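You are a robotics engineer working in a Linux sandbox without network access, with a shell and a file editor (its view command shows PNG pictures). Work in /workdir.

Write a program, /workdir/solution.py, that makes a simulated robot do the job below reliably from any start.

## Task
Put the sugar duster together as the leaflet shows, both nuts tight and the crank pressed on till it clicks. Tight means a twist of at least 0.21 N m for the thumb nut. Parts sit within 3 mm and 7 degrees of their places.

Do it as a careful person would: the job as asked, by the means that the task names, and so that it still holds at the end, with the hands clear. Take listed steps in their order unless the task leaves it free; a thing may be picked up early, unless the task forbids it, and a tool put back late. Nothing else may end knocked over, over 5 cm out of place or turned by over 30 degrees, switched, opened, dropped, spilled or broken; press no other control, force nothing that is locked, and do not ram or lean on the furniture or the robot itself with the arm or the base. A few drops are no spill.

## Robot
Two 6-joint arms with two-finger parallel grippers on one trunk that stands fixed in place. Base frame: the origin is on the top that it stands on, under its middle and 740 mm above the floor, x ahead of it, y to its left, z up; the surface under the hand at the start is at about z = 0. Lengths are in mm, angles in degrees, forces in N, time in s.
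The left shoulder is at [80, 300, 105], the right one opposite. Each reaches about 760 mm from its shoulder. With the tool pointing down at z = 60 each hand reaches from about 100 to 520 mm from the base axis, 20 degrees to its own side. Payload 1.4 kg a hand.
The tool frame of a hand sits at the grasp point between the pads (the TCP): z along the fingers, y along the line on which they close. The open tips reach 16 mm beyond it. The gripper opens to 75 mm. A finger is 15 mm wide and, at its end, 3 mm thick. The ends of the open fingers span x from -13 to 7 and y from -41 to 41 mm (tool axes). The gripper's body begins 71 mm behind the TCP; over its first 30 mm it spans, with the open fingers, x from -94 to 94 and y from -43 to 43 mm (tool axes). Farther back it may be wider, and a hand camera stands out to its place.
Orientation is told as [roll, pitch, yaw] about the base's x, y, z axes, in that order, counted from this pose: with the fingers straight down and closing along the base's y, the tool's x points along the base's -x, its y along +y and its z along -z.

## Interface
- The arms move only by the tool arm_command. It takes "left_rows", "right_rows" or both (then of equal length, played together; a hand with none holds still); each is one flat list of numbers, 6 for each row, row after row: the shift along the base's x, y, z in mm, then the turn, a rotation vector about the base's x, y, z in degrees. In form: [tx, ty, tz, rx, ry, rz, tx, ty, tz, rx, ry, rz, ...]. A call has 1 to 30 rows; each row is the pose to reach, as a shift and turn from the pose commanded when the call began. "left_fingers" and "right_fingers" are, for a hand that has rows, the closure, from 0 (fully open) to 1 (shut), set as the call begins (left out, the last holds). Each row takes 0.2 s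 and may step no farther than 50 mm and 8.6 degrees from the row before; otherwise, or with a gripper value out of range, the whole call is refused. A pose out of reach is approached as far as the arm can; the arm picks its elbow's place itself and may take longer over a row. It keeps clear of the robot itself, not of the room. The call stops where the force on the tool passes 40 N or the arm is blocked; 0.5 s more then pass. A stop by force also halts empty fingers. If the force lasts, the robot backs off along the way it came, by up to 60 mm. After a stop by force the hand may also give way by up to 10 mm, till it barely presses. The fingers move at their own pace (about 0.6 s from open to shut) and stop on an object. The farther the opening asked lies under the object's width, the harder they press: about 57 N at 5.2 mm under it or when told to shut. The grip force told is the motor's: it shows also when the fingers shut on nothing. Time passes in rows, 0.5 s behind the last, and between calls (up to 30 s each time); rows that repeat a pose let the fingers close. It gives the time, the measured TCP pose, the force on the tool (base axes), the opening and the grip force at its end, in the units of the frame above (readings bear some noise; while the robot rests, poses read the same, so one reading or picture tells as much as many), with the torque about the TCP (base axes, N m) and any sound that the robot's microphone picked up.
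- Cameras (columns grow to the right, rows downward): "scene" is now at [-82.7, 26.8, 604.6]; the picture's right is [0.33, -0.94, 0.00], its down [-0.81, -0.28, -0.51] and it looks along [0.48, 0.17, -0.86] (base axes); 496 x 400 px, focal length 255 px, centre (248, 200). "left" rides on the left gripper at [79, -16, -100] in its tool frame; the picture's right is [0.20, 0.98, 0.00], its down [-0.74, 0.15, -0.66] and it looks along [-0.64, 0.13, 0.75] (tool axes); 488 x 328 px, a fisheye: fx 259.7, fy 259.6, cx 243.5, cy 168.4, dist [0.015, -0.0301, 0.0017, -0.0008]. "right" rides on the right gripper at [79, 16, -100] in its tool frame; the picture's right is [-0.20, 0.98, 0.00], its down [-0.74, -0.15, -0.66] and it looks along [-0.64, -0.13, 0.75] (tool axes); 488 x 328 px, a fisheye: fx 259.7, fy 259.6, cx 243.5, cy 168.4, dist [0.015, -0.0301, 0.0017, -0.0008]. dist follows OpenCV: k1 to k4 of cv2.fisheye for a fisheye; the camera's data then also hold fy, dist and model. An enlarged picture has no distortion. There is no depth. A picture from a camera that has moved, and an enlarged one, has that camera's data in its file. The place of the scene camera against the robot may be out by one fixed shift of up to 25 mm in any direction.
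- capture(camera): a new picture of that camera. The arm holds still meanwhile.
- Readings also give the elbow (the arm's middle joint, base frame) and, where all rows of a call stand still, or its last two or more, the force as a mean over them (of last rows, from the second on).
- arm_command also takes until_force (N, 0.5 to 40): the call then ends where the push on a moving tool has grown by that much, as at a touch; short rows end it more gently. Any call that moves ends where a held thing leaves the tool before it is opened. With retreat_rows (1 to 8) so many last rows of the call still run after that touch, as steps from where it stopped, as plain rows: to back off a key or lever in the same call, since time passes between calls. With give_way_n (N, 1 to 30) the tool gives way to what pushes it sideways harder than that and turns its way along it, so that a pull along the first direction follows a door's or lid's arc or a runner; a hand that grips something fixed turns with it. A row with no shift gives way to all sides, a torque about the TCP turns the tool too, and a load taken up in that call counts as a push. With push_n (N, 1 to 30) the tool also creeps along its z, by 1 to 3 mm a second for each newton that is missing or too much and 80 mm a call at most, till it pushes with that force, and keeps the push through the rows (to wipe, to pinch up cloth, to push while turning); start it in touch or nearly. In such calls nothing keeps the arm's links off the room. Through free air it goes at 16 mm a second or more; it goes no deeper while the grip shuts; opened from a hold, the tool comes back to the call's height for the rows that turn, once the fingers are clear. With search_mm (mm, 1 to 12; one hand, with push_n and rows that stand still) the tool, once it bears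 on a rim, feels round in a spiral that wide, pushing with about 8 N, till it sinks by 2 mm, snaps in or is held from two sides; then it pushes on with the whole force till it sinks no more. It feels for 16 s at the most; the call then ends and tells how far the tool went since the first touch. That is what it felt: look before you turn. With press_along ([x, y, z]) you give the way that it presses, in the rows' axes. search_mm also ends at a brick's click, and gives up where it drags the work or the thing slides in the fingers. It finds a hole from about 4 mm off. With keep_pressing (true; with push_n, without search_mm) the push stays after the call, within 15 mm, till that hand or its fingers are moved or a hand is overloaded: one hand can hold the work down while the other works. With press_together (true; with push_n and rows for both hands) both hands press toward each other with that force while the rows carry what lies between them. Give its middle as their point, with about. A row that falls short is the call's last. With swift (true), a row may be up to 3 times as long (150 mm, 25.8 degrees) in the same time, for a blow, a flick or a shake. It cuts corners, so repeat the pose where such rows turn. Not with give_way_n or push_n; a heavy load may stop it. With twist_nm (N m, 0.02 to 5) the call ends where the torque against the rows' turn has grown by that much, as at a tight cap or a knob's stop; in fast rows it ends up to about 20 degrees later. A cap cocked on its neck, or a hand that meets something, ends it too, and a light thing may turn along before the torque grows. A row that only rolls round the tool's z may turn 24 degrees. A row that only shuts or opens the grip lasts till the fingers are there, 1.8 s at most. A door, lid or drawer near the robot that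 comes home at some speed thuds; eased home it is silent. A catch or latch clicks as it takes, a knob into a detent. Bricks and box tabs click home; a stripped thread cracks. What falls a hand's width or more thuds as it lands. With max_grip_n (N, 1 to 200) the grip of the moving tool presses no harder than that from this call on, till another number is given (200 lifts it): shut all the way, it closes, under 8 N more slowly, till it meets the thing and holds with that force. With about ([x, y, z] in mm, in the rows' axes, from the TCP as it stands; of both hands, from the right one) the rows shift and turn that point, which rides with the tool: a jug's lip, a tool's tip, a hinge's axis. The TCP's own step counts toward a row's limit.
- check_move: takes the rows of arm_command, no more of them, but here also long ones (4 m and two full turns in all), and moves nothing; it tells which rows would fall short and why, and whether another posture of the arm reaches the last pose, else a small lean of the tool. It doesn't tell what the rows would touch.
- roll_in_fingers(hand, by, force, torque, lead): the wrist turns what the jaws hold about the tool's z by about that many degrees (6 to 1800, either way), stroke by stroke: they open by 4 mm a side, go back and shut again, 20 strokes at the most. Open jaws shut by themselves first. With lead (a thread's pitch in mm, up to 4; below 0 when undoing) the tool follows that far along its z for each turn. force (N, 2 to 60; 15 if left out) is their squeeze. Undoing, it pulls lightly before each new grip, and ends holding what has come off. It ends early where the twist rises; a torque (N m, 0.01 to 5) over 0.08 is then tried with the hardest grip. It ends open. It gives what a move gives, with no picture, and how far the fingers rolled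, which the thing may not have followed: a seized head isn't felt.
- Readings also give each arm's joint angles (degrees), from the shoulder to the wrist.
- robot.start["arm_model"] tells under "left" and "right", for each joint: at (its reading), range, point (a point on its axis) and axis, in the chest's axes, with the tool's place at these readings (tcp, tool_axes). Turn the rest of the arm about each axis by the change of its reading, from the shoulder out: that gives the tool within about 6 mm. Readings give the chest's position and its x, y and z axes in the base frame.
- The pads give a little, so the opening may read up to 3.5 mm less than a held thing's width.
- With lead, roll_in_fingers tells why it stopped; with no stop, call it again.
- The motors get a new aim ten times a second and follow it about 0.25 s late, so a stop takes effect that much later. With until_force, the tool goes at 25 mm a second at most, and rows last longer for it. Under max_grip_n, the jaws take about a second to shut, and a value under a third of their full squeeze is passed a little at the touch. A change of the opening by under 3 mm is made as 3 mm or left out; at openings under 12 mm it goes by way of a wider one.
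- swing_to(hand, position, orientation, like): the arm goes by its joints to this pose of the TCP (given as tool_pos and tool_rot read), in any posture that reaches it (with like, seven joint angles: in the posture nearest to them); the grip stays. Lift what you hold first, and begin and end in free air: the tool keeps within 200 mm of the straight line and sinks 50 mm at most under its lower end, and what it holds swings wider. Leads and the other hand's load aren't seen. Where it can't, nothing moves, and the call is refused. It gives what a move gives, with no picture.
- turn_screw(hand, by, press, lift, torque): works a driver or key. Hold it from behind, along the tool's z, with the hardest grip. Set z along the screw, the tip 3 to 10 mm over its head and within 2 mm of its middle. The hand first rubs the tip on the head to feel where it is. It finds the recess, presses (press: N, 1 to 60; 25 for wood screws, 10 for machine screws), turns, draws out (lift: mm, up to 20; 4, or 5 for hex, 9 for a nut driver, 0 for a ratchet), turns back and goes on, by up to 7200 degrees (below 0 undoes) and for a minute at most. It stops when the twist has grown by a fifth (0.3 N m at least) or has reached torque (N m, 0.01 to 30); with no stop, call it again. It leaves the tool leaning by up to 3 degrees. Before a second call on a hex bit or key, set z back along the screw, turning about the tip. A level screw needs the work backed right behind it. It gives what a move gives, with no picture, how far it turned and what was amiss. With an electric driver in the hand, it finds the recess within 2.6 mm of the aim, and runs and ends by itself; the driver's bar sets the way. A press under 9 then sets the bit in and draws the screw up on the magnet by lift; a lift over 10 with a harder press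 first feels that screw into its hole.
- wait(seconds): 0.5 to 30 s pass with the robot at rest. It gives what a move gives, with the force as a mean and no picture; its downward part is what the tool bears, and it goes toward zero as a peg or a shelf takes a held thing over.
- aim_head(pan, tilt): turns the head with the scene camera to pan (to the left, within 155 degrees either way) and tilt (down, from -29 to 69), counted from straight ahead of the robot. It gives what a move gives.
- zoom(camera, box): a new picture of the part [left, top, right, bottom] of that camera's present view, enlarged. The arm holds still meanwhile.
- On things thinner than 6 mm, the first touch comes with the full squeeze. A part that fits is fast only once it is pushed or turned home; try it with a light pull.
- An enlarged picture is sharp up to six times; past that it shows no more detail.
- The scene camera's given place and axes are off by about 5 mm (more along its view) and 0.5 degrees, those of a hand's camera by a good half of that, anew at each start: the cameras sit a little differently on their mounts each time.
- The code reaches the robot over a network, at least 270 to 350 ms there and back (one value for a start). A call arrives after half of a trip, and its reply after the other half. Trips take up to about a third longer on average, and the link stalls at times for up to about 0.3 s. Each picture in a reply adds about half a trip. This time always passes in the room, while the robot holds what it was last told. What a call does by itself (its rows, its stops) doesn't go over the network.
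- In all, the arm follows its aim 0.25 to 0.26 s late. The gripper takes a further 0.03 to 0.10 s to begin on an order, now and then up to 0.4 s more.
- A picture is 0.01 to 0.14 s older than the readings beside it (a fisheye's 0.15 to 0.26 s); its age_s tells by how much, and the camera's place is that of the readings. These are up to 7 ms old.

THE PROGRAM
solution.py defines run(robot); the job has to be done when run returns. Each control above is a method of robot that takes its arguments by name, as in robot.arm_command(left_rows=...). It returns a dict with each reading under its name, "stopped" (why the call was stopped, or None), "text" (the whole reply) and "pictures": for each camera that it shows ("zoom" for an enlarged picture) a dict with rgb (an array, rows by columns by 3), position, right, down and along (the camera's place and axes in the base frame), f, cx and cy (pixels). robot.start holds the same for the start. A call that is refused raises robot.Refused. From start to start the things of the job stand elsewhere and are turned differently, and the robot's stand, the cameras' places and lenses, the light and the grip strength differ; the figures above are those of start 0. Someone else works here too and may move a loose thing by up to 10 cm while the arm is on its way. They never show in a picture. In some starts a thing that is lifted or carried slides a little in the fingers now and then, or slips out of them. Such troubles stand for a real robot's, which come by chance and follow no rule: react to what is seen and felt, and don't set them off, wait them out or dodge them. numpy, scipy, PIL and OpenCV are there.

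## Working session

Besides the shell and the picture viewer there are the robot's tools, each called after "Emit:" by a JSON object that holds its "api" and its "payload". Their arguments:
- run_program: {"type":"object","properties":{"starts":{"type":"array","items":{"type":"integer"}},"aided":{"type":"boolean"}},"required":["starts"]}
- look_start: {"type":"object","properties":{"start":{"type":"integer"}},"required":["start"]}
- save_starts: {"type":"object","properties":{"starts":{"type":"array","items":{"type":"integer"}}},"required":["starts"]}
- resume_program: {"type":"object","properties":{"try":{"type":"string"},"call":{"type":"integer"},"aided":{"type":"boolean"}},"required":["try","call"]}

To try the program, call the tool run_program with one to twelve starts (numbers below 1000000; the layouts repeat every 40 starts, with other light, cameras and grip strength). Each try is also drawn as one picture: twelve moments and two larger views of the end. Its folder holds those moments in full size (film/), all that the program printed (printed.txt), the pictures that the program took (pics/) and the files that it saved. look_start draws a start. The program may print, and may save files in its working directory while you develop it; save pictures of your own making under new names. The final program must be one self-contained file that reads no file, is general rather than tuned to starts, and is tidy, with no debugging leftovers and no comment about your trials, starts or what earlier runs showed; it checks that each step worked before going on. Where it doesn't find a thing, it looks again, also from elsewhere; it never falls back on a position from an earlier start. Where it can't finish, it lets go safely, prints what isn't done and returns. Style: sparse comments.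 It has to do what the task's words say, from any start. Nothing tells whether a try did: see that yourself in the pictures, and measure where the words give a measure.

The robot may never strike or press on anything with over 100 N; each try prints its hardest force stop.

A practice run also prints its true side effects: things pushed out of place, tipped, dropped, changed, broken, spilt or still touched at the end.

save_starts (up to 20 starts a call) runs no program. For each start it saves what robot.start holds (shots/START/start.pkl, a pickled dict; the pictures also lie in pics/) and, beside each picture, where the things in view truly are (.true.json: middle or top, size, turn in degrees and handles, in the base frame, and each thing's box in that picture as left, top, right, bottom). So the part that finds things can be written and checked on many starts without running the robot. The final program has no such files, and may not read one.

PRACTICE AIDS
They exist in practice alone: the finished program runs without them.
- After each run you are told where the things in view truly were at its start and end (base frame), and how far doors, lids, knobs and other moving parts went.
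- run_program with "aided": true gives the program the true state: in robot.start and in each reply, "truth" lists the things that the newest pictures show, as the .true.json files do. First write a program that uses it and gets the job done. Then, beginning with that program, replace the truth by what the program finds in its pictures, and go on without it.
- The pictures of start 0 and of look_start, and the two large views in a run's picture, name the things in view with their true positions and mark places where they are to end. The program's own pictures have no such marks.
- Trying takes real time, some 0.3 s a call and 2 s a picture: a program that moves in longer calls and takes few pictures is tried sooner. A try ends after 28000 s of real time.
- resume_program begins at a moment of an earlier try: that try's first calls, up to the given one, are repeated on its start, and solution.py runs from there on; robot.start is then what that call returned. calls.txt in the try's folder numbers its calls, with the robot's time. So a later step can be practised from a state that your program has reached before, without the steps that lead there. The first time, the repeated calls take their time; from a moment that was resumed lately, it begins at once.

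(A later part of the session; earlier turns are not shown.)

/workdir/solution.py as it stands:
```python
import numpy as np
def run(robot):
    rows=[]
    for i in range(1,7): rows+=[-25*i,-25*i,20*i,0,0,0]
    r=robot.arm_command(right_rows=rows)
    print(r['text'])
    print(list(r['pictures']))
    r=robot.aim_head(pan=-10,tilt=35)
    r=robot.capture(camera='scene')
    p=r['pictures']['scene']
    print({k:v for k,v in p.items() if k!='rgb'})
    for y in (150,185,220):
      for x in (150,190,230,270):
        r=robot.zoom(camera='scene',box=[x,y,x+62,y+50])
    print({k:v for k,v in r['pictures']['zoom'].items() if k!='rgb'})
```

Emit:
{"api": "run_program", "payload": {"starts": [0], "aided": true}}

```text
start 0: the program ran to its end; ended at 9 s after 15 calls; force stops 0; side effects: none; picture: runs/003_start0/film.png
truly, at the start (base frame, mm): duster base middle [325.0, 182.0, 22.0], turned -82.0 degrees; catch pan middle [281.0, 547.0, 16.0], turned -149.0 degrees; wire grid middle [448.0, 550.0, 17.0], turned -90.0 degrees; hopper bridge middle [488.0, -110.0, 17.0], turned -90.0 degrees; square column middle [495.0, 445.0, 66.0], turned -90.0 degrees; spout collar middle [293.0, -40.0, 19.0], turned -40.0 degrees; hopper tube middle [85.0, -72.0, 26.0], turned -3.0 degrees; sieve cup middle [269.0, -206.0, 32.0], turned 77.0 degrees; stirring paddle middle [370.0, -36.0, 49.0], turned 116.0 degrees; hopper lid middle [346.0, -198.0, 12.0], turned -6.0 degrees; shaft bush middle [421.0, -219.0, 14.0], turned 152.0 degrees; thumb nut middle [339.0, 362.0, 11.0], turned -135.0 degrees; thumb nut middle [396.0, 409.0, 11.0], turned 28.0 degrees; crank handle middle [410.0, -109.0, 19.0], turned -90.0 degrees; hopper tray middle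 [370.0, -110.0, 7.0], turned -90.0 degrees; pan tray middle [370.0, 490.0, 12.0], turned -90.0 degrees
truly, at the end (base frame, mm): duster base middle [325.0, 182.0, 22.0], turned -82.0 degrees; catch pan middle [281.0, 547.0, 16.0], turned -149.0 degrees; wire grid middle [448.0, 550.0, 17.0], turned -90.0 degrees; hopper bridge middle [488.0, -110.0, 17.0], turned -90.0 degrees; square column middle [495.0, 445.0, 66.0], turned -90.0 degrees; square column middle [495.0, 390.0, 66.0], turned -90.0 degrees; spout collar middle [293.0, -40.0, 19.0], turned -40.0 degrees; sieve cup middle [269.0, -206.0, 32.0], turned 77.0 degrees; stirring paddle middle [370.0, -36.0, 49.0], turned 116.0 degrees; hopper lid middle [346.0, -198.0, 12.0], turned -6.0 degrees; shaft bush middle [421.0, -219.0, 14.0], turned 152.0 degrees; thumb nut middle [339.0, 362.0, 11.0], turned -135.0 degrees; thumb nut middle [396.0, 409.0, 11.0], turned 28.0 degrees; crank handle middle [410.0, -109.0, 19.0], turned -90.0 degrees; pan tray middle [370.0, 490.0, 12.0], turned -90.0 degrees; napkin middle [607.0, 226.0, 21.0], its own corners [[715.0, 184.0, 1.0], [666.0, 287.0, 1.0], [638.0, 303.0, 1.0], [479.0, 145.0, 1.0]], 25% lying open
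time_s: 1.3
left_tool_pos: [398.1, 294.0, 124.4]
left_tool_rot: [-0.6, 0.5, 0.2]
left_wrist_force: [-0.1, -0.3, 0.6]
left_wrist_torque: [0.01, 0.0, 0.0]
left_opening: 75.0
left_grasp_force: 0.0
left_joint angles: [0.6, 25.3, 0.0, 73.8, 81.4, 89.4, 0.8]
left_elbow: [193.0, 299.0, 344.1]
right_tool_pos: [354.4, -342.8, 166.7]
right_tool_rot: [0.7, 0.1, -1.0]
right_wrist_force: [3.6, -0.3, 3.0]
right_wrist_torque: [0.0, -0.09, -0.02]
right_opening: 75.0
right_grasp_force: 0.1
right_joint angles: [-7.7, 16.4, 0.0, 76.3, 87.5, 89.3, -6.7]
right_elbow: [152.9, -313.0, 358.1]
right hand out of reach, approached as far as the arm can: row 3 (row 3: joint 4 at its end (1 is at the shoulder); short by 42.0 mm and 0.0 degrees)
right joints allow a turn about the tool's z of: [130.0, -110.0]
chest position: [-0.1, -0.1, 105.2]
chest axes: [[1.0, 0.0, 0.0], [0.0, 1.0, 0.0], [0.0, 0.0, 1.0]]
head pan, tilt: [19.1, 59.4]
[]
{'position': array([-50.3, -19.4, 646.3]), 'right': array([-0.174 , -0.9847,  0.    ]), 'down': array([-0.5664,  0.1001, -0.818 ]), 'along': array([ 0.8055, -0.1424, -0.5752]), 'f': 255.0, 'cx': 248.0, 'cy': 200.0, 'age_s': 0.087}
{'position': array([-50.3, -19.4, 646.3]), 'right': array([-0.174 , -0.9847,  0.    ]), 'down': array([-0.5664,  0.1001, -0.818 ]), 'along': array([ 0.8055, -0.1424, -0.5752]), 'f': 2040.3, 'cx': -176.0, 'cy': -160.0, 'age_s': 0.11}
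```

View /workdir/m1.png

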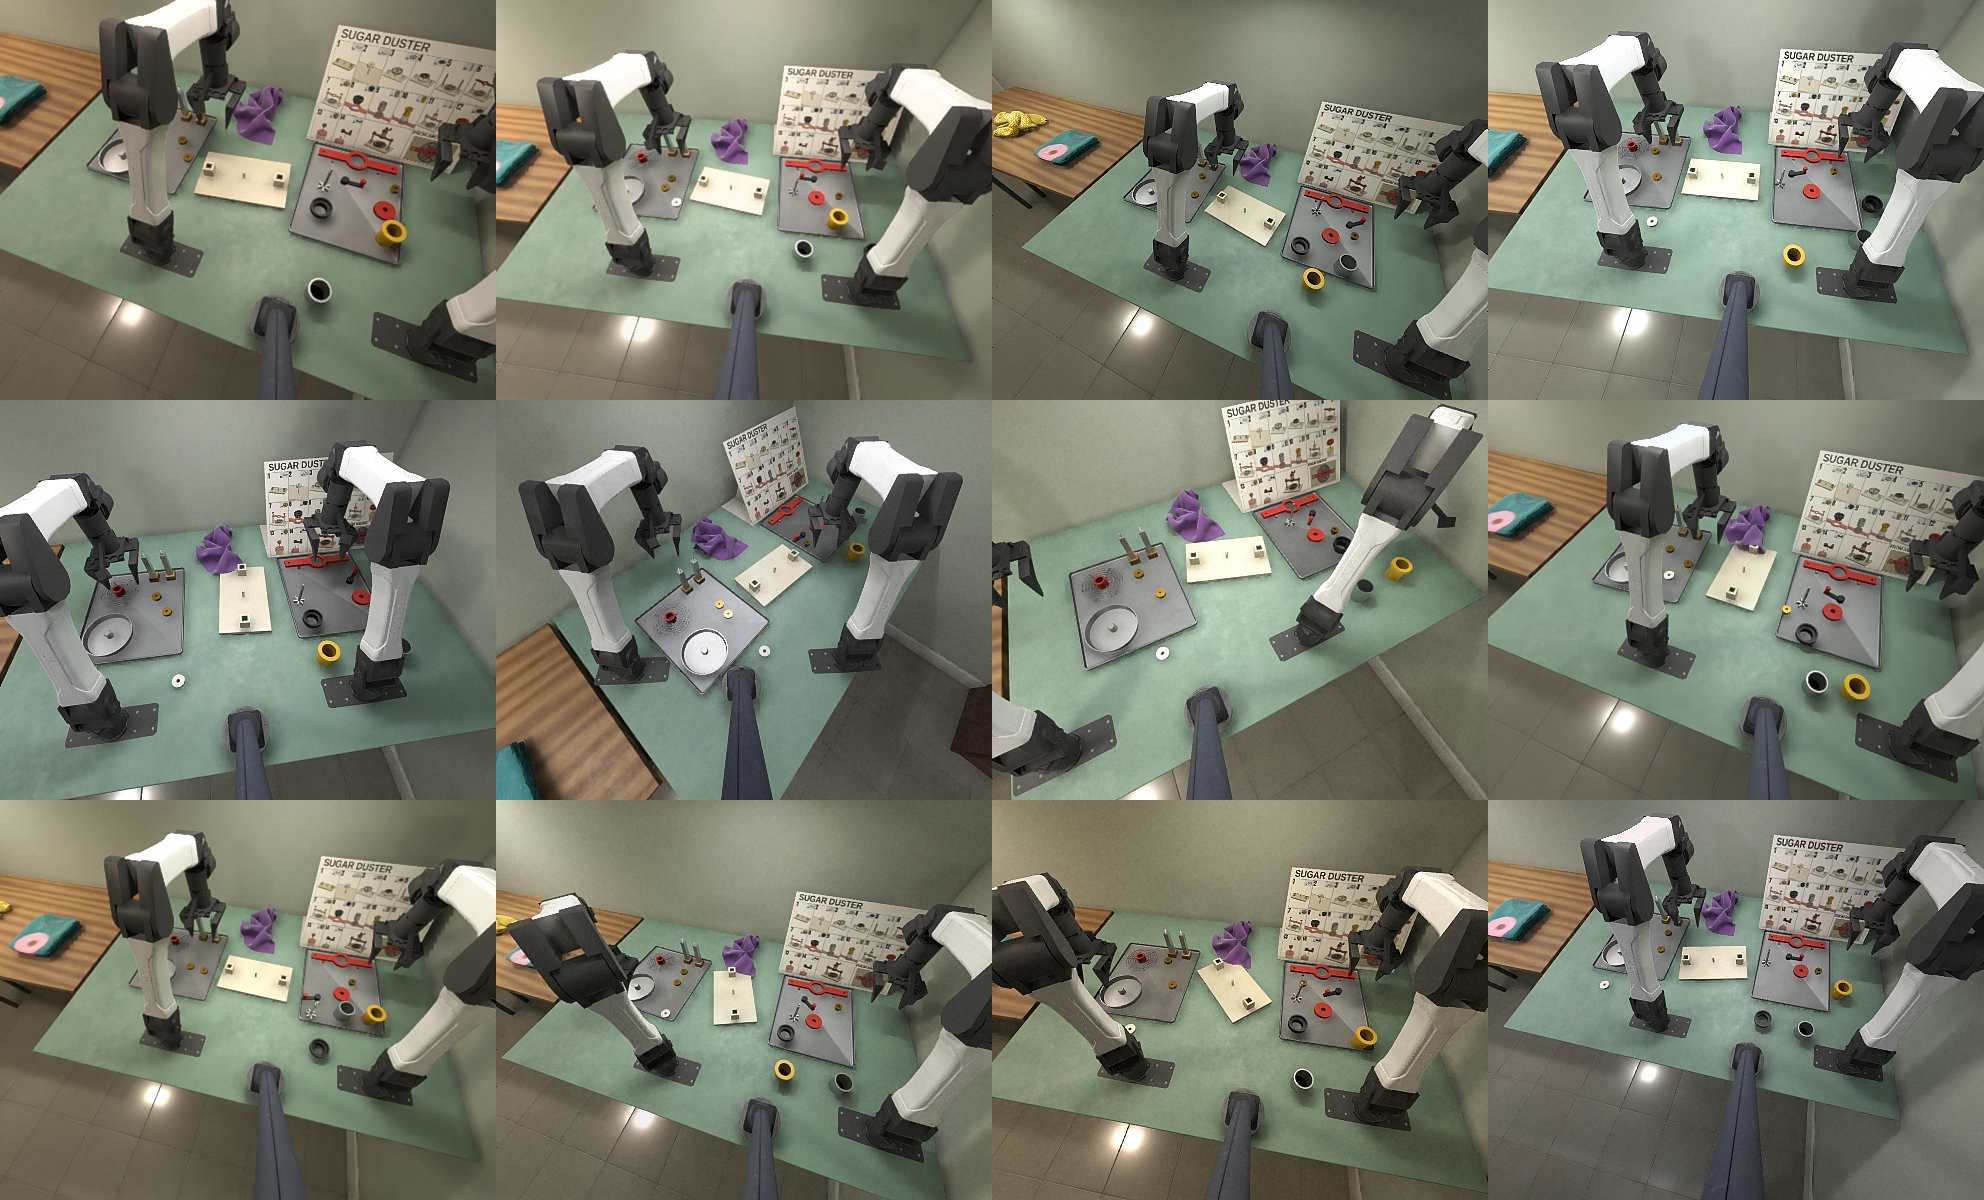

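```bash
cd /workdir; ls runs runs/003_start0/pics; python3 - <<'EOF'
from PIL import Image
import glob
fs=sorted(glob.glob('runs/003_start0/pics/*zoom.png'))
W=Image.new('RGB',(496*4,400*3))
for i,f in enumerate(fs):
    W.paste(Image.open(f).convert('RGB'),((i%4)*496,(i//4)*400))
W.save('m1.png')
EOF
```

```text
runs:
001_start0
003_start0

runs/003_start0/pics:
000_left.json
000_left.png
000_right.json
000_right.png
000_scene.json
000_scene.png
003_scene.json
003_scene.png
004_zoom.json
004_zoom.png
005_zoom.json
005_zoom.png
006_zoom.json
006_zoom.png
007_zoom.json
007_zoom.png
008_zoom.json
008_zoom.png
009_zoom.json
009_zoom.png
010_zoom.json
010_zoom.png
011_zoom.json
011_zoom.png
012_zoom.json
012_zoom.png
013_zoom.json
013_zoom.png
014_zoom.json
014_zoom.png
015_zoom.json
015_zoom.png
```

View /workdir/m1.png

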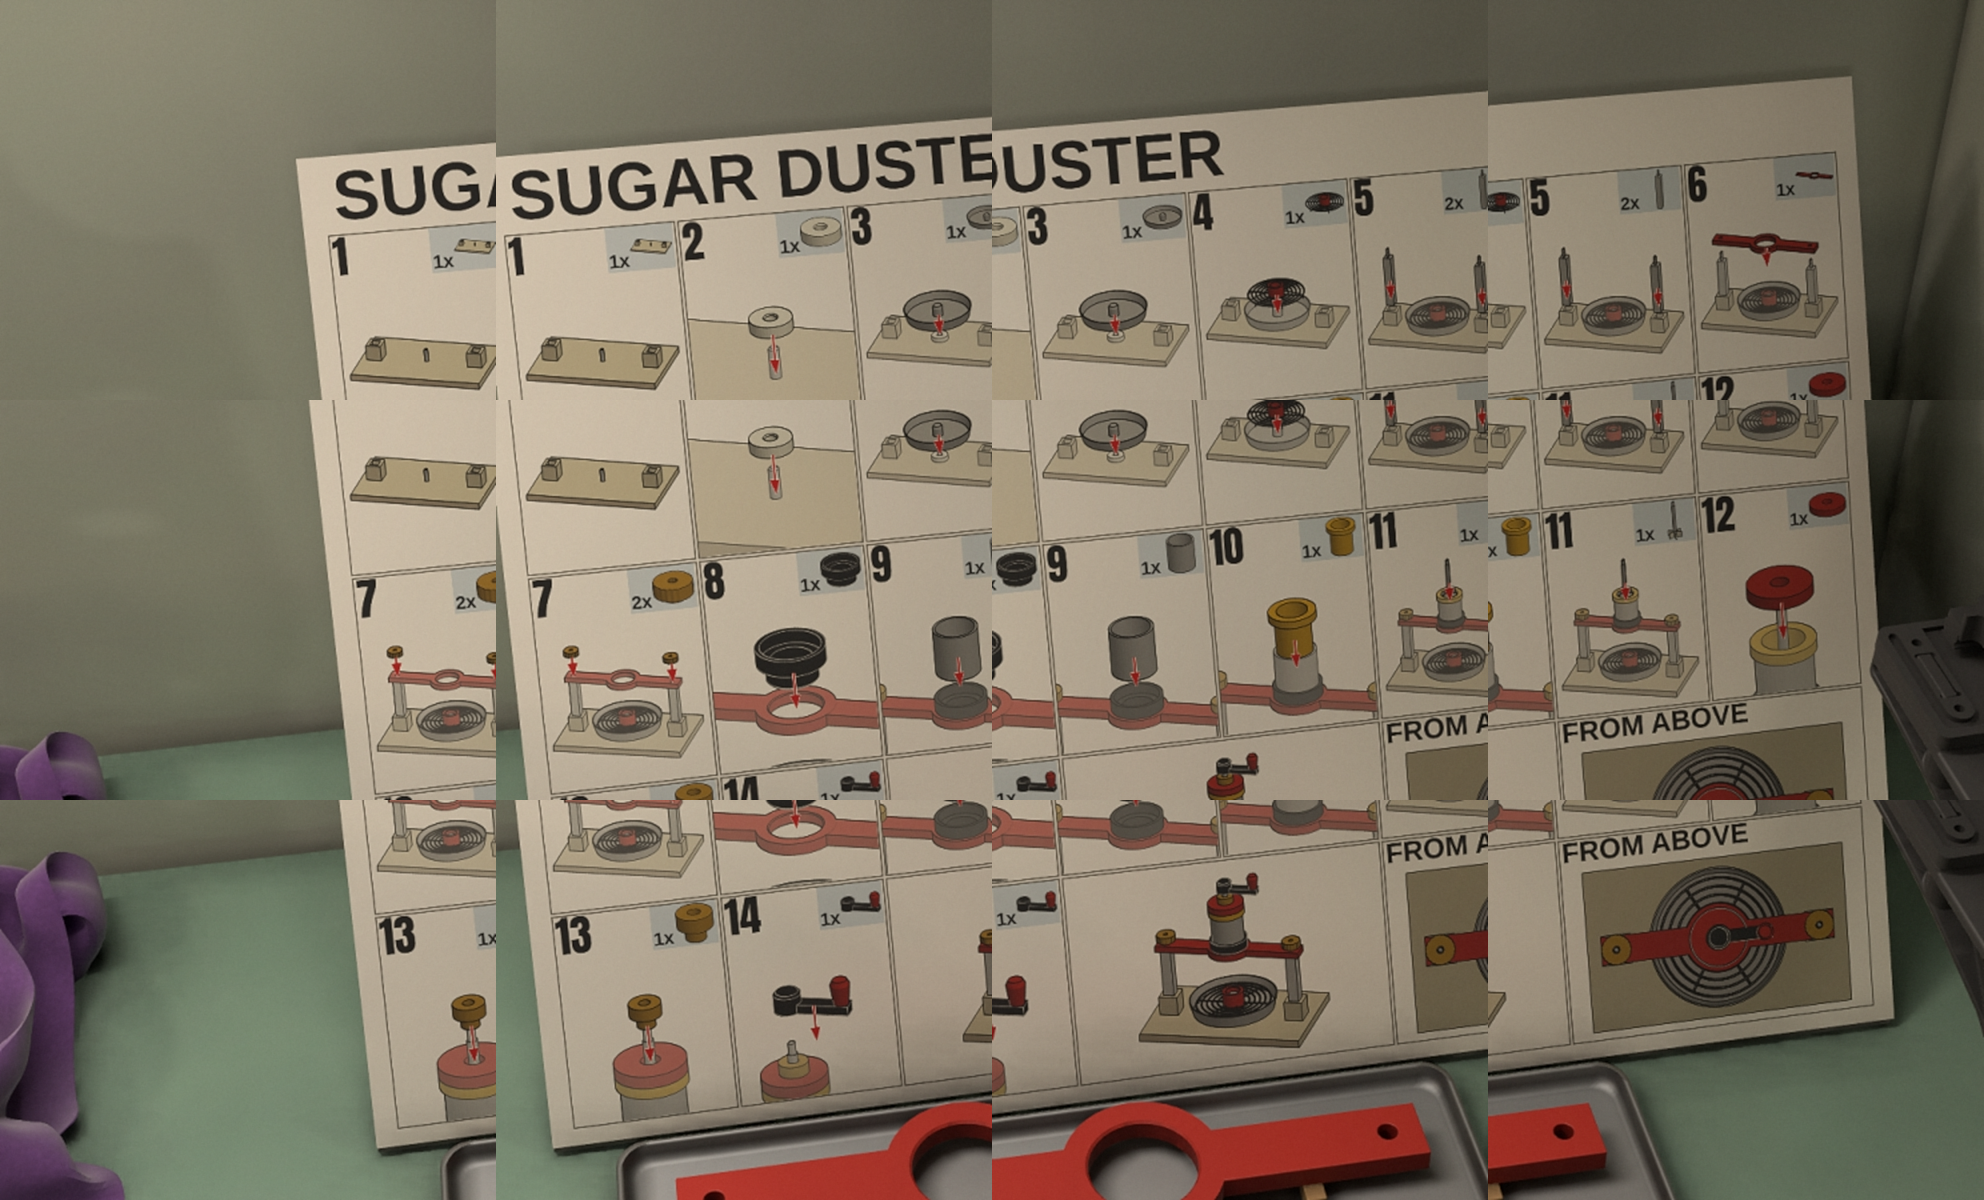

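```bash
cd /workdir; mkdir -p dev
cat > dev/k0.py <<'EOF'
import numpy as np
from scipy.spatial.transform import Rotation as Rot
R0=np.diag([-1.,1,-1])
def rv(v): return Rot.from_rotvec(np.asarray(v,float),degrees=True).as_matrix()
def vr(R): return Rot.from_matrix(R).as_rotvec(degrees=True)
def from_rpy(a): return Rot.from_euler('xyz',a,degrees=True).as_matrix()@R0
def to_rpy(R): return Rot.from_matrix(R@R0).as_euler('xyz',degrees=True)
def tool(az,tilt,roll=0):
    return rv([0,0,az])@rv([0,-tilt,0])@rv([0,0,roll])@R0
class Arm:
    def __init__(s,robot,h):
        s.robot=robot; s.h=h; s.take(robot.start); s.log=[]
        s.axis=np.array([60,300. if h=='left' else -300.])
    def take(s,r):
        s.r=r; s.p=np.array(r[s.h+'_tool_pos']); s.R=from_rpy(r[s.h+'_tool_rot']); s.q=np.array(r[s.h+'_joint angles'])
    def rel(s,d,w,step=30,astep=6,**k):
        n=max(1,int(np.ceil(max(np.linalg.norm(d)/step,np.linalg.norm(w)/astep))))
        n=min(n,30)
        rows=[float(x) for i in range(1,n+1) for x in np.r_[d,w]*i/n]
        r=s.robot.arm_command(**{s.h+'_rows':rows},**k); s.take(r)
        if r['stopped'] or 'reach' in r['text']: print('!!',r['stopped'],[l for l in r['text'].split('\n') if 'reach' in l])
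        return r
    def go(s,p,R,it=1,**k):
        for i in range(it):
            r=s.rel(np.asarray(p)-s.p,vr(R@s.R.T),**k)
        return r
    def az(s,p): return np.degrees(np.arctan2(p[1]-s.axis[1],p[0]-s.axis[0]))
def project(pic,P):
    M=np.array([pic['right'],pic['down'],pic['along']]); c=(np.atleast_2d(P)-np.array(pic['position']))@M.T
    if pic.get('model')=='fisheye':
        r=np.hypot(c[:,0],c[:,1]); th=np.arctan2(r,c[:,2]); k=pic['dist']
        td=th*(1+k[0]*th**2+k[1]*th**4+k[2]*th**6+k[3]*th**8)
        return np.c_[pic['cx']+pic['f']*td*c[:,0]/r,pic['cy']+pic['fy']*td*c[:,1]/r]
    return np.c_[pic['cx']+pic['f']*c[:,0]/c[:,2],pic['cy']+pic.get('fy',pic['f'])*c[:,1]/c[:,2]]
EOF
cat > dev/e1.py <<'EOF'
import time,os,pickle
def run(robot):
    print(os.getcwd(),os.cpu_count(),os.path.exists('/workdir/dev/k0.py'))
    T={}
    def upd(r):
        for t in r.get('truth',[]): T.setdefault(t['name'],t)
    upd(robot.start)
    L=Arm(robot,'left'); Rr=Arm(robot,'right')
    def look(A,name,tilt,dist,dz=0,size=110):
        t0=time.time()
        c=np.array(T[name]['centre'])+[0,0,dz]
        R=tool(A.az(c),tilt)
        cam=np.array([79,-16 if A.h=='left' else 16,-100]); al=np.array([-.64,.13 if A.h=='left' else -.13,.75])
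        d=rv([0,12,0])@al
        p=c-R@(cam+d*dist)
        A.go(p,R); e1=(A.p-p,vr(A.R@R.T)); A.go(p,R)
        print(name,p.round(1),'err',np.round(e1,1).tolist(),(A.p-p).round(1),vr(A.R@R.T).round(1),A.q,A.r[A.h+'_wrist_force'])
        t1=time.time()
        r=robot.capture(camera=A.h); pic=r['pictures'][A.h]; upd(r)
        t2=time.time()
        u=project(pic,c)[0]
        b=[max(0,u[0]-size/2),max(0,u[1]-size/3)]
        r=robot.zoom(camera=A.h,box=[int(b[0]),int(b[1]),int(b[0]+size),int(b[1]+size*2/3)])
        print('  t',t1-t0,t2-t1,time.time()-t2,r['text'],{k:v for k,v in r['pictures']['zoom'].items() if k!='rgb'})
    look(Rr,'sieve cup',0,220,size=150)
    look(Rr,'hopper lid',0,220,size=150)
    look(Rr,'shaft bush',0,220)
    look(Rr,'crank handle',0,250,size=130)
    look(Rr,'stirring paddle',10,240,size=160)
    look(Rr,'spout collar',0,240,size=150)
    look(Rr,'hopper tube',0,230,size=150)
    look(L,'duster base',0,250,size=300)
    look(L,'thumb nut',0,240)
    look(L,'catch pan',0,240,size=220)
    look(L,'wire grid',0,240,size=200)
EOF
cat dev/k0.py dev/e1.py > solution.py
```

```text
(no output)
```

Emit:
{"api": "run_program", "payload": {"starts": [0], "aided": true}}

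```text
start 0: the program ran to its end; ended at 41 s after 44 calls; force stops 0; side effects: none; picture: runs/004_start0/film.png
truly, at the start (base frame, mm): duster base middle [325.0, 182.0, 22.0], turned -82.0 degrees; catch pan middle [281.0, 547.0, 16.0], turned -149.0 degrees; wire grid middle [448.0, 550.0, 17.0], turned -90.0 degrees; hopper bridge middle [488.0, -110.0, 17.0], turned -90.0 degrees; square column middle [495.0, 445.0, 66.0], turned -90.0 degrees; spout collar middle [293.0, -40.0, 19.0], turned -40.0 degrees; hopper tube middle [85.0, -72.0, 26.0], turned -3.0 degrees; sieve cup middle [269.0, -206.0, 32.0], turned 77.0 degrees; stirring paddle middle [370.0, -36.0, 49.0], turned 116.0 degrees; hopper lid middle [346.0, -198.0, 12.0], turned -6.0 degrees; shaft bush middle [421.0, -219.0, 14.0], turned 152.0 degrees; thumb nut middle [339.0, 362.0, 11.0], turned -135.0 degrees; thumb nut middle [396.0, 409.0, 11.0], turned 28.0 degrees; crank handle middle [410.0, -109.0, 19.0], turned -90.0 degrees; hopper tray middle [370.0, -110.0, 7.0], turned -90.0 degrees; pan tray middle [370.0, 490.0, 12.0], turned -90.0 degrees
truly, at the end (base frame, mm): duster base middle [325.0, 182.0, 22.0], turned -82.0 degrees; bearing ring middle [132.0, 396.0, 5.0], turned 101.0 degrees; catch pan middle [281.0, 547.0, 16.0], turned -149.0 degrees; wire grid middle [448.0, 550.0, 17.0], turned -90.0 degrees; hopper bridge middle [488.0, -110.0, 17.0], turned -90.0 degrees; square column middle [495.0, 445.0, 66.0], turned -90.0 degrees; square column middle [495.0, 390.0, 66.0], turned -90.0 degrees; spout collar middle [293.0, -40.0, 19.0], turned -40.0 degrees; hopper tube middle [85.0, -72.0, 26.0], turned -3.0 degrees; sieve cup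 middle [269.0, -206.0, 32.0], turned 77.0 degrees; stirring paddle middle [370.0, -36.0, 49.0], turned 116.0 degrees; hopper lid middle [346.0, -198.0, 12.0], turned -6.0 degrees; shaft bush middle [421.0, -219.0, 14.0], turned 152.0 degrees; thumb nut middle [339.0, 362.0, 11.0], turned -135.0 degrees; thumb nut middle [396.0, 409.0, 11.0], turned 28.0 degrees; crank handle middle [410.0, -109.0, 19.0], turned -90.0 degrees
1,  3.123e-01, -8.000e-04]), 'down': array([0.2362, 0.7203, 0.6522]), 'along': array([ 0.2042,  0.6194, -0.758 ]), 'f': 778.1, 'cx': 283.6, 'cy': 409.1, 'age_s': 0.231}
duster base [283.1 182.6 138.7] err [[0.0, 0.3, 0.0], [-0.1, 1.2, -0.4]] [ 0.1  0.8 -1. ] [0.2 0.2 0.2] [27.   5.5  0.  96.  78.8 90.   3.3] [6.0, -0.9, 3.2]
  t 1.5433261394500732 0.9291574954986572 1.0374298095703125 1.23 times; it has an f, cx and cy of its own {'position': array([205.3, 198.3, 237.1]), 'right': array([0.2097, 0.9778, 0.0026]), 'down': array([ 0.7373, -0.1599,  0.6563]), 'along': array([ 0.6422, -0.1358, -0.7545]), 'f': 319.0, 'cx': 225.1, 'cy': 337.8, 'age_s': 0.218}
thumb nut [309.3 339.8 119. ] err [[-5.2, -2.2, 3.2], [0.8, -1.0, -0.4]] [-0.7 -0.7 -3.3] [ 0.4  0.5 -0.1] [ -9.2   5.5   0.  101.   73.9  90.5   3.2] [-3.3, -1.3, -3.1]
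  t 1.36606764793396 1.152468204498291 0.8555831909179688 4.20 times; it has an f, cx and cy of its own {'position': array([236.5, 305.3, 215.6]), 'right': array([-0.4086,  0.9127,  0.0092]), 'down': array([0.6939, 0.3041, 0.6527]), 'along': array([ 0.5929,  0.2731, -0.7575]), 'f': 1091.4, 'cx': 205.2, 'cy': 466.8, 'age_s': 0.227}
catch pan [269.8 511.7 124. ] err [[3.2, -1.4, -0.4], [1.0, -0.9, -0.1]] [ 1.7 -1.3  1.6] [ 0.2 -0.3  0.2] [-45.4  15.1   0.   87.3  77.3  89.9   3.1] [-3.9, -5.2, -2.6]
  t 1.8919968605041504 1.096081256866455 0.9980971813201904 1.90 times; it has an f, cx and cy of its own {'position': array([231.1, 440.1, 225.2]), 'right': array([-0.8679,  0.4968, -0.0037]), 'down': array([0.374 , 0.6585, 0.653 ]), 'along': array([ 0.3268,  0.5653, -0.7574]), 'f': 493.5, 'cx': 217.0, 'cy': 364.9, 'age_s': 0.226}
!! None ['left hand out of reach, approached as far as the arm can: row 5 (row 5: joint 4 at its end (1 is at the shoulder); short by 27.0 mm and 3.0 degrees)']
!! None ['left hand out of reach, approached as far as the arm can: row 1 (row 1: joint 4 at its end (1 is at the shoulder); short by 25.0 mm and 3.0 degrees)']
wire grid [427.8 518.9 125. ] err [[-55.0, 0.3, -0.2], [-0.1, -0.5, 6.0]] [-52.8   0.3  -0.8] [-0.1 -0.5  5.8] [-35.4  37.    0.   55.5  87.1  89.6   3.2] [-9.3, -6.0, -4.2]
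  t 1.8554718494415283 0.8836410045623779 0.9210367202758789 2.17 times; it has an f, cx and cy of its own {'position': array([323.5, 457.7, 223.3]), 'right': array([-0.7692,  0.639 , -0.0085]), 'down': array([0.4764, 0.5823, 0.6588]), 'along': array([ 0.4259,  0.5026, -0.7522]), 'f': 563.6, 'cx': 339.0, 'cy': 305.7, 'age_s': 0.224}
```

```bash
cd /workdir; head -c 2500 runs/004_start0/printed.txt; cat > dev/mont.py <<'EOF'
import sys
from PIL import Image, ImageDraw
def mont(fs,out,cols=3,scale=1):
    ims=[Image.open(f).convert('RGB') for f in fs]
    w=max(i.width for i in ims); h=max(i.height for i in ims)
    W=Image.new('RGB',(w*cols,h*((len(ims)+cols-1)//cols)))
    for i,im in enumerate(ims):
        ImageDraw.Draw(im).text((2,2),fs[i].split('/')[-1],fill=(255,255,0))
        W.paste(im,((i%cols)*w,(i//cols)*h))
    if scale!=1: W=W.resize((int(W.width*scale),int(W.height*scale)),Image.LANCZOS)
    W.save(out)
if __name__=='__main__':
    mont(sys.argv[3:],'/workdir/m1.png',int(sys.argv[1]),float(sys.argv[2]))
EOF
python3 dev/mont.py 4 1 runs/004_start0/pics/*zoom.png
```

```text
/workdir/runs/004_start0 2 True
sieve cup [ 241.6 -204.5  122.7] err [[3.1, -0.1, 2.1], [0.6, 0.4, 0.5]] [-2.1  0.2 -0.8] [-0.3  0.5 -0. ] [ 27.4  -4.9   0.  110.   75.4  90.    3.2] [4.9, 0.8, 2.2]
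  t 1.6861131191253662 0.9756972789764404 1.0486352443695068 3.00 times; it has an f, cx and cy of its own {'position': array([ 162.5, -221.3,  222.3]), 'right': array([-0.2124,  0.9771, -0.0077]), 'down': array([0.7414, 0.1663, 0.6501]), 'along': array([ 0.6365,  0.1324, -0.7598]), 'f': 778.1, 'cx': 269.7, 'cy': 411.8, 'age_s': 0.25}
hopper lid [ 318.8 -194.3  102.7] err [[-5.0, -0.7, -0.5], [-0.2, 0.0, -0.6]] [-1.3  0.6  1.2] [ 0.1 -0.5 -0.3] [22.1 10.7  0.  97.6 71.3 90.2  2.7] [-5.3, -1.3, -3.6]
  t 1.2922651767730713 0.9095571041107178 0.8106420040130615 2.99 times; it has an f, cx and cy of its own {'position': array([ 237.7, -205.3,  202.8]), 'right': array([-0.135 ,  0.9909, -0.0021]), 'down': array([0.7421, 0.1025, 0.6624]), 'along': array([ 0.6565,  0.0879, -0.7492]), 'f': 775.6, 'cx': 273.2, 'cy': 421.5, 'age_s': 0.223}
shaft bush [ 394.4 -212.1  104.7] err [[3.5, 1.6, -0.6], [0.2, -1.4, 0.4]] [-1.7  0.2  1.5] [-0.3  0.2  0.4] [14.7 26.3  0.  76.4 77.6 90.2  1.7] [-8.0, -1.5, -3.1]
  t 1.0478789806365967 0.8482029438018799 0.8477597236633301 4.20 times; it has an f, cx and cy of its own {'position': array([ 313.3, -213.5,  207.1]), 'right': array([-0.0217,  0.9998, -0.0076]), 'down': array([0.761 , 0.0214, 0.6483]), 'along': array([ 0.6483,  0.0083, -0.7613]), 'f': 1090.2, 'cx': 282.7, 'cy': 472.9, 'age_s': 0.22}
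crank handle [ 368.3 -113.   135.7] err [[4.3, -3.1, -1.6], [0.1, -0.4, 0.3]] [-1.  -1.8  0.6] [-0.4  0.5 -0.3] [30.8 31.3  0.  62.2 87.2 90.1  2.5] [-7.5, -5.1, -3.8]
  t 1.141955852508545 0.8863146305084229 0.8043169975280762 3.51 times; it has an f, cx and cy of its own {'position': array([ 291.1, -136.8,  236.6]), 'right': array([-0.2826,  0.9592, -0.0063]), 'down': array([0.7306, 0.2194, 0.6467]), 'along': array([ 0.6217,  0.1781, -0.7627]), 'f': 912.8, 'cx': 269.4, 'cy': 432.8, 'age_s': 0.227}
stirring paddle [320.5 -58.2 149.5] err [[-0.5, 3.3, -6.7], [-0.7, 1.7, 0.2]] [0.5 1.7 0. ] [0.2 0.3 0. ] [42.8 19.9  0.  74.5 75.6 90.1  2.3] [4.9, 4.0, 2.6]
  t 1.2559115886688232 1.1224720478057861 0.9600749015808105 2.78 times; it has an f, cx and cy of its own {'position': array([ 238.9, -106.8,  233.6]), 'right': array([-0.4831,  0.8748,  0.0379]), 'down': array([0.5711, 0.2821, 0.7709]), 'along': array([ 0.6636,  0.394 , -0.6359]), 'f': 72
```

View /workdir/m1.png

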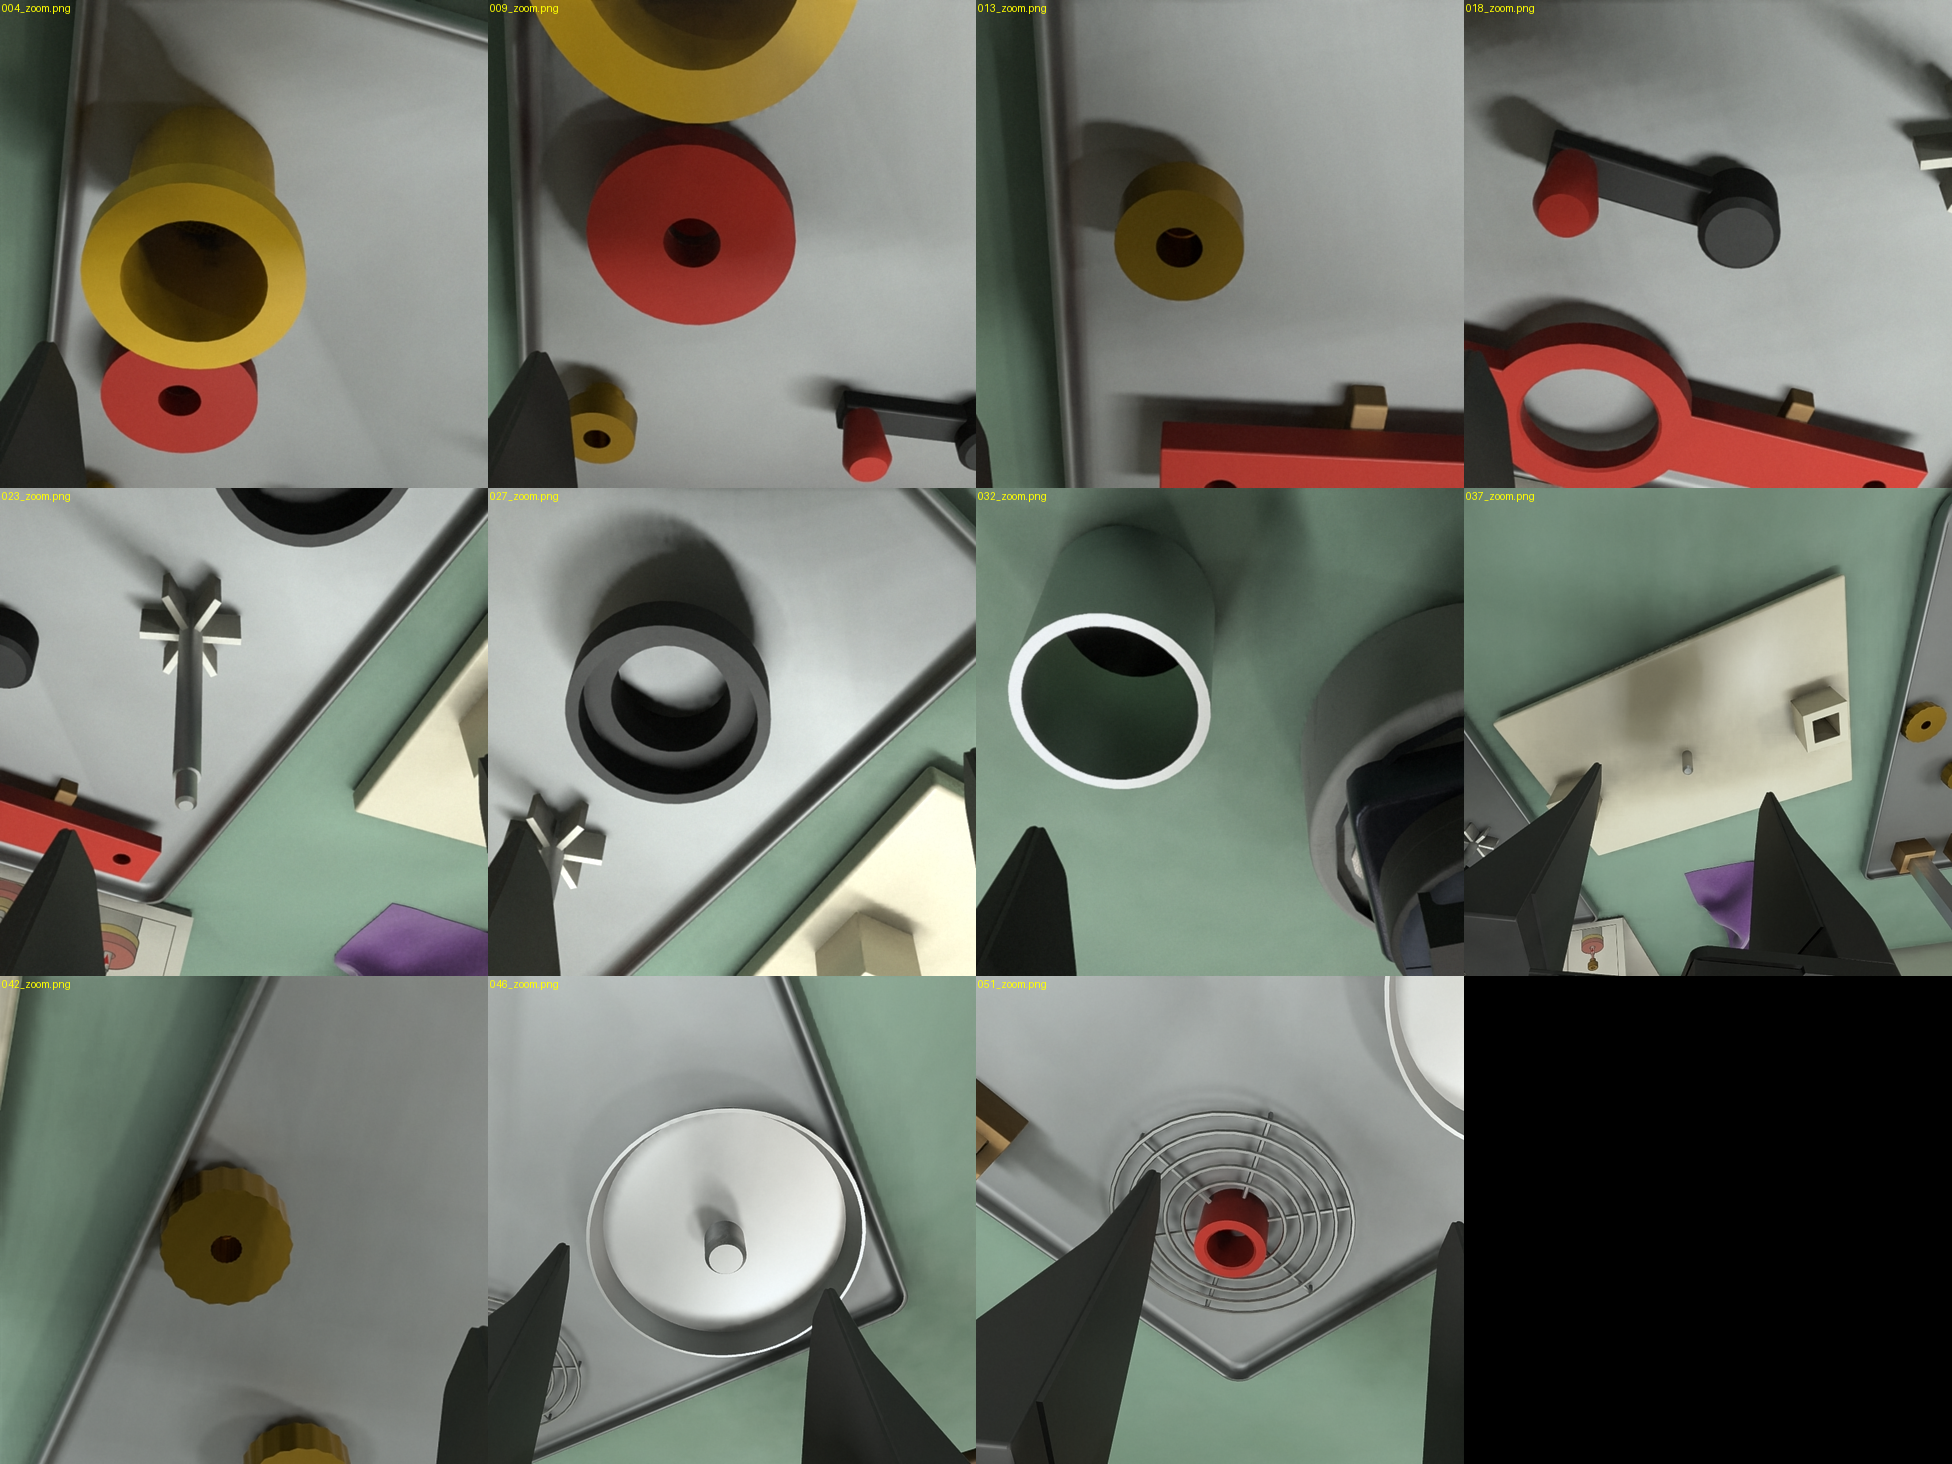

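```bash
cd /workdir; cat > dev/k1.py <<'EOF'
import sys; sys.path.insert(0,'/workdir/dev')
from k0 import *
import pickle
np.set_printoptions(precision=2,suppress=True,linewidth=150)
def fkm(m,q):
    R=np.eye(3); t=np.zeros(3); out=[]
    for i in range(7):
        a=np.array(m['axis'][i]); p=np.array(m['point'][i])
        out.append((R@p+t,R@a))
        Ri=rv(a*(q[i]-m['at'][i])); t=t+R@(p-Ri@p); R=R@Ri
    return R@np.array(m['tcp'])+t,R@np.array(m['tool_axes']).T,out
for s in (0,5,6,9):
  st=pickle.load(open(f'shots/{s}/start.pkl','rb'))
  for h in ('left','right'):
    m=st['arm_model'][h]
    p,R,o=fkm(m,[0,0,0,90,90,90,0])
    print(s,h,p,to_rpy(R),[x[0].round(1).tolist() for x in o])
    pic=st['pictures'][h]; Rt=from_rpy(st[h+'_tool_rot'])
    print('   cam',Rt.T@(pic['position']-np.array(st[h+'_tool_pos'])),(Rt.T@np.array([pic['right'],pic['down'],pic['along']]).T).T.round(3).tolist(),pic['f'],pic['fy'],pic['cx'],pic['cy'],pic['dist'])
  print({k:v for k,v in st['pictures']['scene'].items() if k!='rgb'})
EOF
python3 dev/k1.py
```

```text
0 left [281.   299.99  83.76] [0. 0. 0.] [[60.0, 300.0, -40.9], [80.0, 300.0, 0.0], [80.0, 300.0, 0.0], [80.0, 300.0, 264.1], [325.0, 299.9, 324.0], [364.5, 300.0, 250.0], [324.9, 300.0, 214.7]]
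   cam [ 78.6  -16.77 -99.41] [[0.203, 0.979, 0.002], [-0.739, 0.154, -0.656], [-0.643, 0.132, 0.755]] 259.7 259.6 243.5 168.4 [ 0.01 -0.03  0.   -0.  ]
0 right [ 280.93 -300.03   83.72] [-0.  0.  0.] [[60.0, -300.0, -40.9], [80.0, -300.0, 0.0], [80.0, -300.0, 0.0], [80.0, -300.0, 264.0], [325.0, -300.0, 324.1], [364.5, -299.9, 250.1], [324.9, -300.0, 214.8]]
   cam [ 78.03  15.95 -99.6 ] [[-0.204, 0.979, 0.002], [-0.739, -0.153, -0.656], [-0.642, -0.135, 0.755]] 259.7 259.6 243.5 168.4 [ 0.01 -0.03  0.   -0.  ]
{'position': array([-82.7,  26.8, 604.6]), 'right': array([ 0.33, -0.94,  0.  ]), 'down': array([-0.81, -0.28, -0.51]), 'along': array([ 0.48,  0.17, -0.86]), 'f': 255.0, 'cx': 248.0, 'cy': 200.0, 'age_s': 0.081}
5 left [280.99 299.98  83.72] [-0.  0.  0.] [[60.0, 300.0, -40.9], [80.0, 300.0, 0.0], [80.0, 300.0, 0.0], [80.0, 299.9, 264.0], [325.0, 300.0, 324.0], [364.5, 300.0, 250.0], [325.0, 300.0, 214.7]]
   cam [ 78.65 -16.35 -99.88] [[0.203, 0.979, -0.001], [-0.739, 0.152, -0.656], [-0.642, 0.134, 0.755]] 259.7 259.6 243.5 168.4 [ 0.01 -0.03  0.   -0.  ]
5 right [ 280.94 -299.98   83.73] [ 0. -0. -0.] [[60.0, -300.0, -40.9], [80.0, -300.0, -0.0], [80.0, -300.0, -0.0], [80.0, -299.9, 264.1], [325.0, -299.9, 324.1], [364.5, -300.0, 250.1], [325.0, -299.9, 214.7]]
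   cam [ 78.26  15.74 -99.82] [[-0.202, 0.979, -0.001], [-0.74, -0.153, -0.655], [-0.642, -0.132, 0.756]] 259.7 259.6 243.5 168.4 [ 0.01 -0.03  0.   -0.  ]
{'position': array([-79. ,  -4.4, 604. ]), 'right': array([-0.05, -1.  ,  0.  ]), 'down': array([-0.86,  0.05, -0.5 ]), 'along': array([ 0.5 , -0.03, -0.86]), 'f': 207.2, 'cx': 248.0, 'cy': 200.0, 'age_s': 0.084}
6 left [280.94 300.05  83.66] [ 0. -0.  0.] [[60.0, 300.0, -40.9], [80.0, 300.0, -0.0], [80.0, 300.0, -0.0], [79.9, 300.0, 264.0], [325.0, 299.9, 324.0], [364.5, 300.0, 250.0], [325.0, 300.0, 214.7]]
   cam [ 78.41 -16.88 -99.71] [[0.203, 0.979, -0.0], [-0.738, 0.153, -0.657], [-0.644, 0.133, 0.754]] 259.7 259.6 243.5 168.4 [ 0.01 -0.03  0.   -0.  ]
6 right [ 280.85 -299.98   83.75] [-0.    0.01  0.  ] [[60.0, -300.0, -40.9], [80.0, -299.9, 0.0], [80.0, -299.9, 0.0], [80.0, -300.0, 264.0], [325.0, -300.0, 324.1], [364.5, -300.0, 250.0], [324.9, -299.9, 214.8]]
   cam [ 78.    15.88 -99.48] [[-0.203, 0.979, -0.0], [-0.738, -0.153, -0.657], [-0.643, -0.133, 0.754]] 259.7 259.6 243.5 168.4 [ 0.01 -0.03  0.   -0.  ]
{'position': array([-86.9, -35.7, 604.3]), 'right': array([-0.44, -0.9 ,  0.  ]), 'down': array([-0.78,  0.38, -0.5 ]), 'along': array([ 0.45, -0.22, -0.86]), 'f': 243.6, 'cx': 248.0, 'cy': 200.0, 'age_s': 0.101}
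9 left [280.97 299.91  83.74] [0. 0. 0.] [[60.0, 300.0, -40.9], [80.0, 300.0, 0.0], [80.0, 300.0, 0.0], [80.1, 300.0, 264.1], [325.0, 300.0, 324.0], [364.5, 300.0, 250.1], [325.1, 300.0, 214.7]]
   cam [ 78.36 -16.57 -99.49] [[0.202, 0.979, -0.001], [-0.739, 0.152, -0.657], [-0.643, 0.133, 0.754]] 259.7 259.6 243.5 168.4 [ 0.01 -0.03  0.   -0.  ]
9 right [ 280.96 -300.01   83.75] [-0. -0. -0.] [[60.0, -300.0, -40.9], [80.0, -300.0, -0.0], [80.0, -300.0, 0.0], [79.9, -300.0, 264.0], [325.0, -300.0, 324.1], [364.5, -300.0, 250.1], [325.0, -300.0, 214.7]]
   cam [ 77.74  15.68 -99.7 ] [[-0.203, 0.979, -0.001], [-0.739, -0.154, -0.656], [-0.642, -0.133, 0.755]] 259.7 259.6 243.5 168.4 [ 0.01 -0.03  0.   -0.  ]
{'position': array([-74.3,  24.8, 612. ]), 'right': array([ 0.28, -0.96,  0.  ]), 'down': array([-0.78, -0.23, -0.58]), 'along': array([ 0.56,  0.16, -0.81]), 'f': 198.5, 'cx': 248.0, 'cy': 200.0, 'age_s': 0.028}
```

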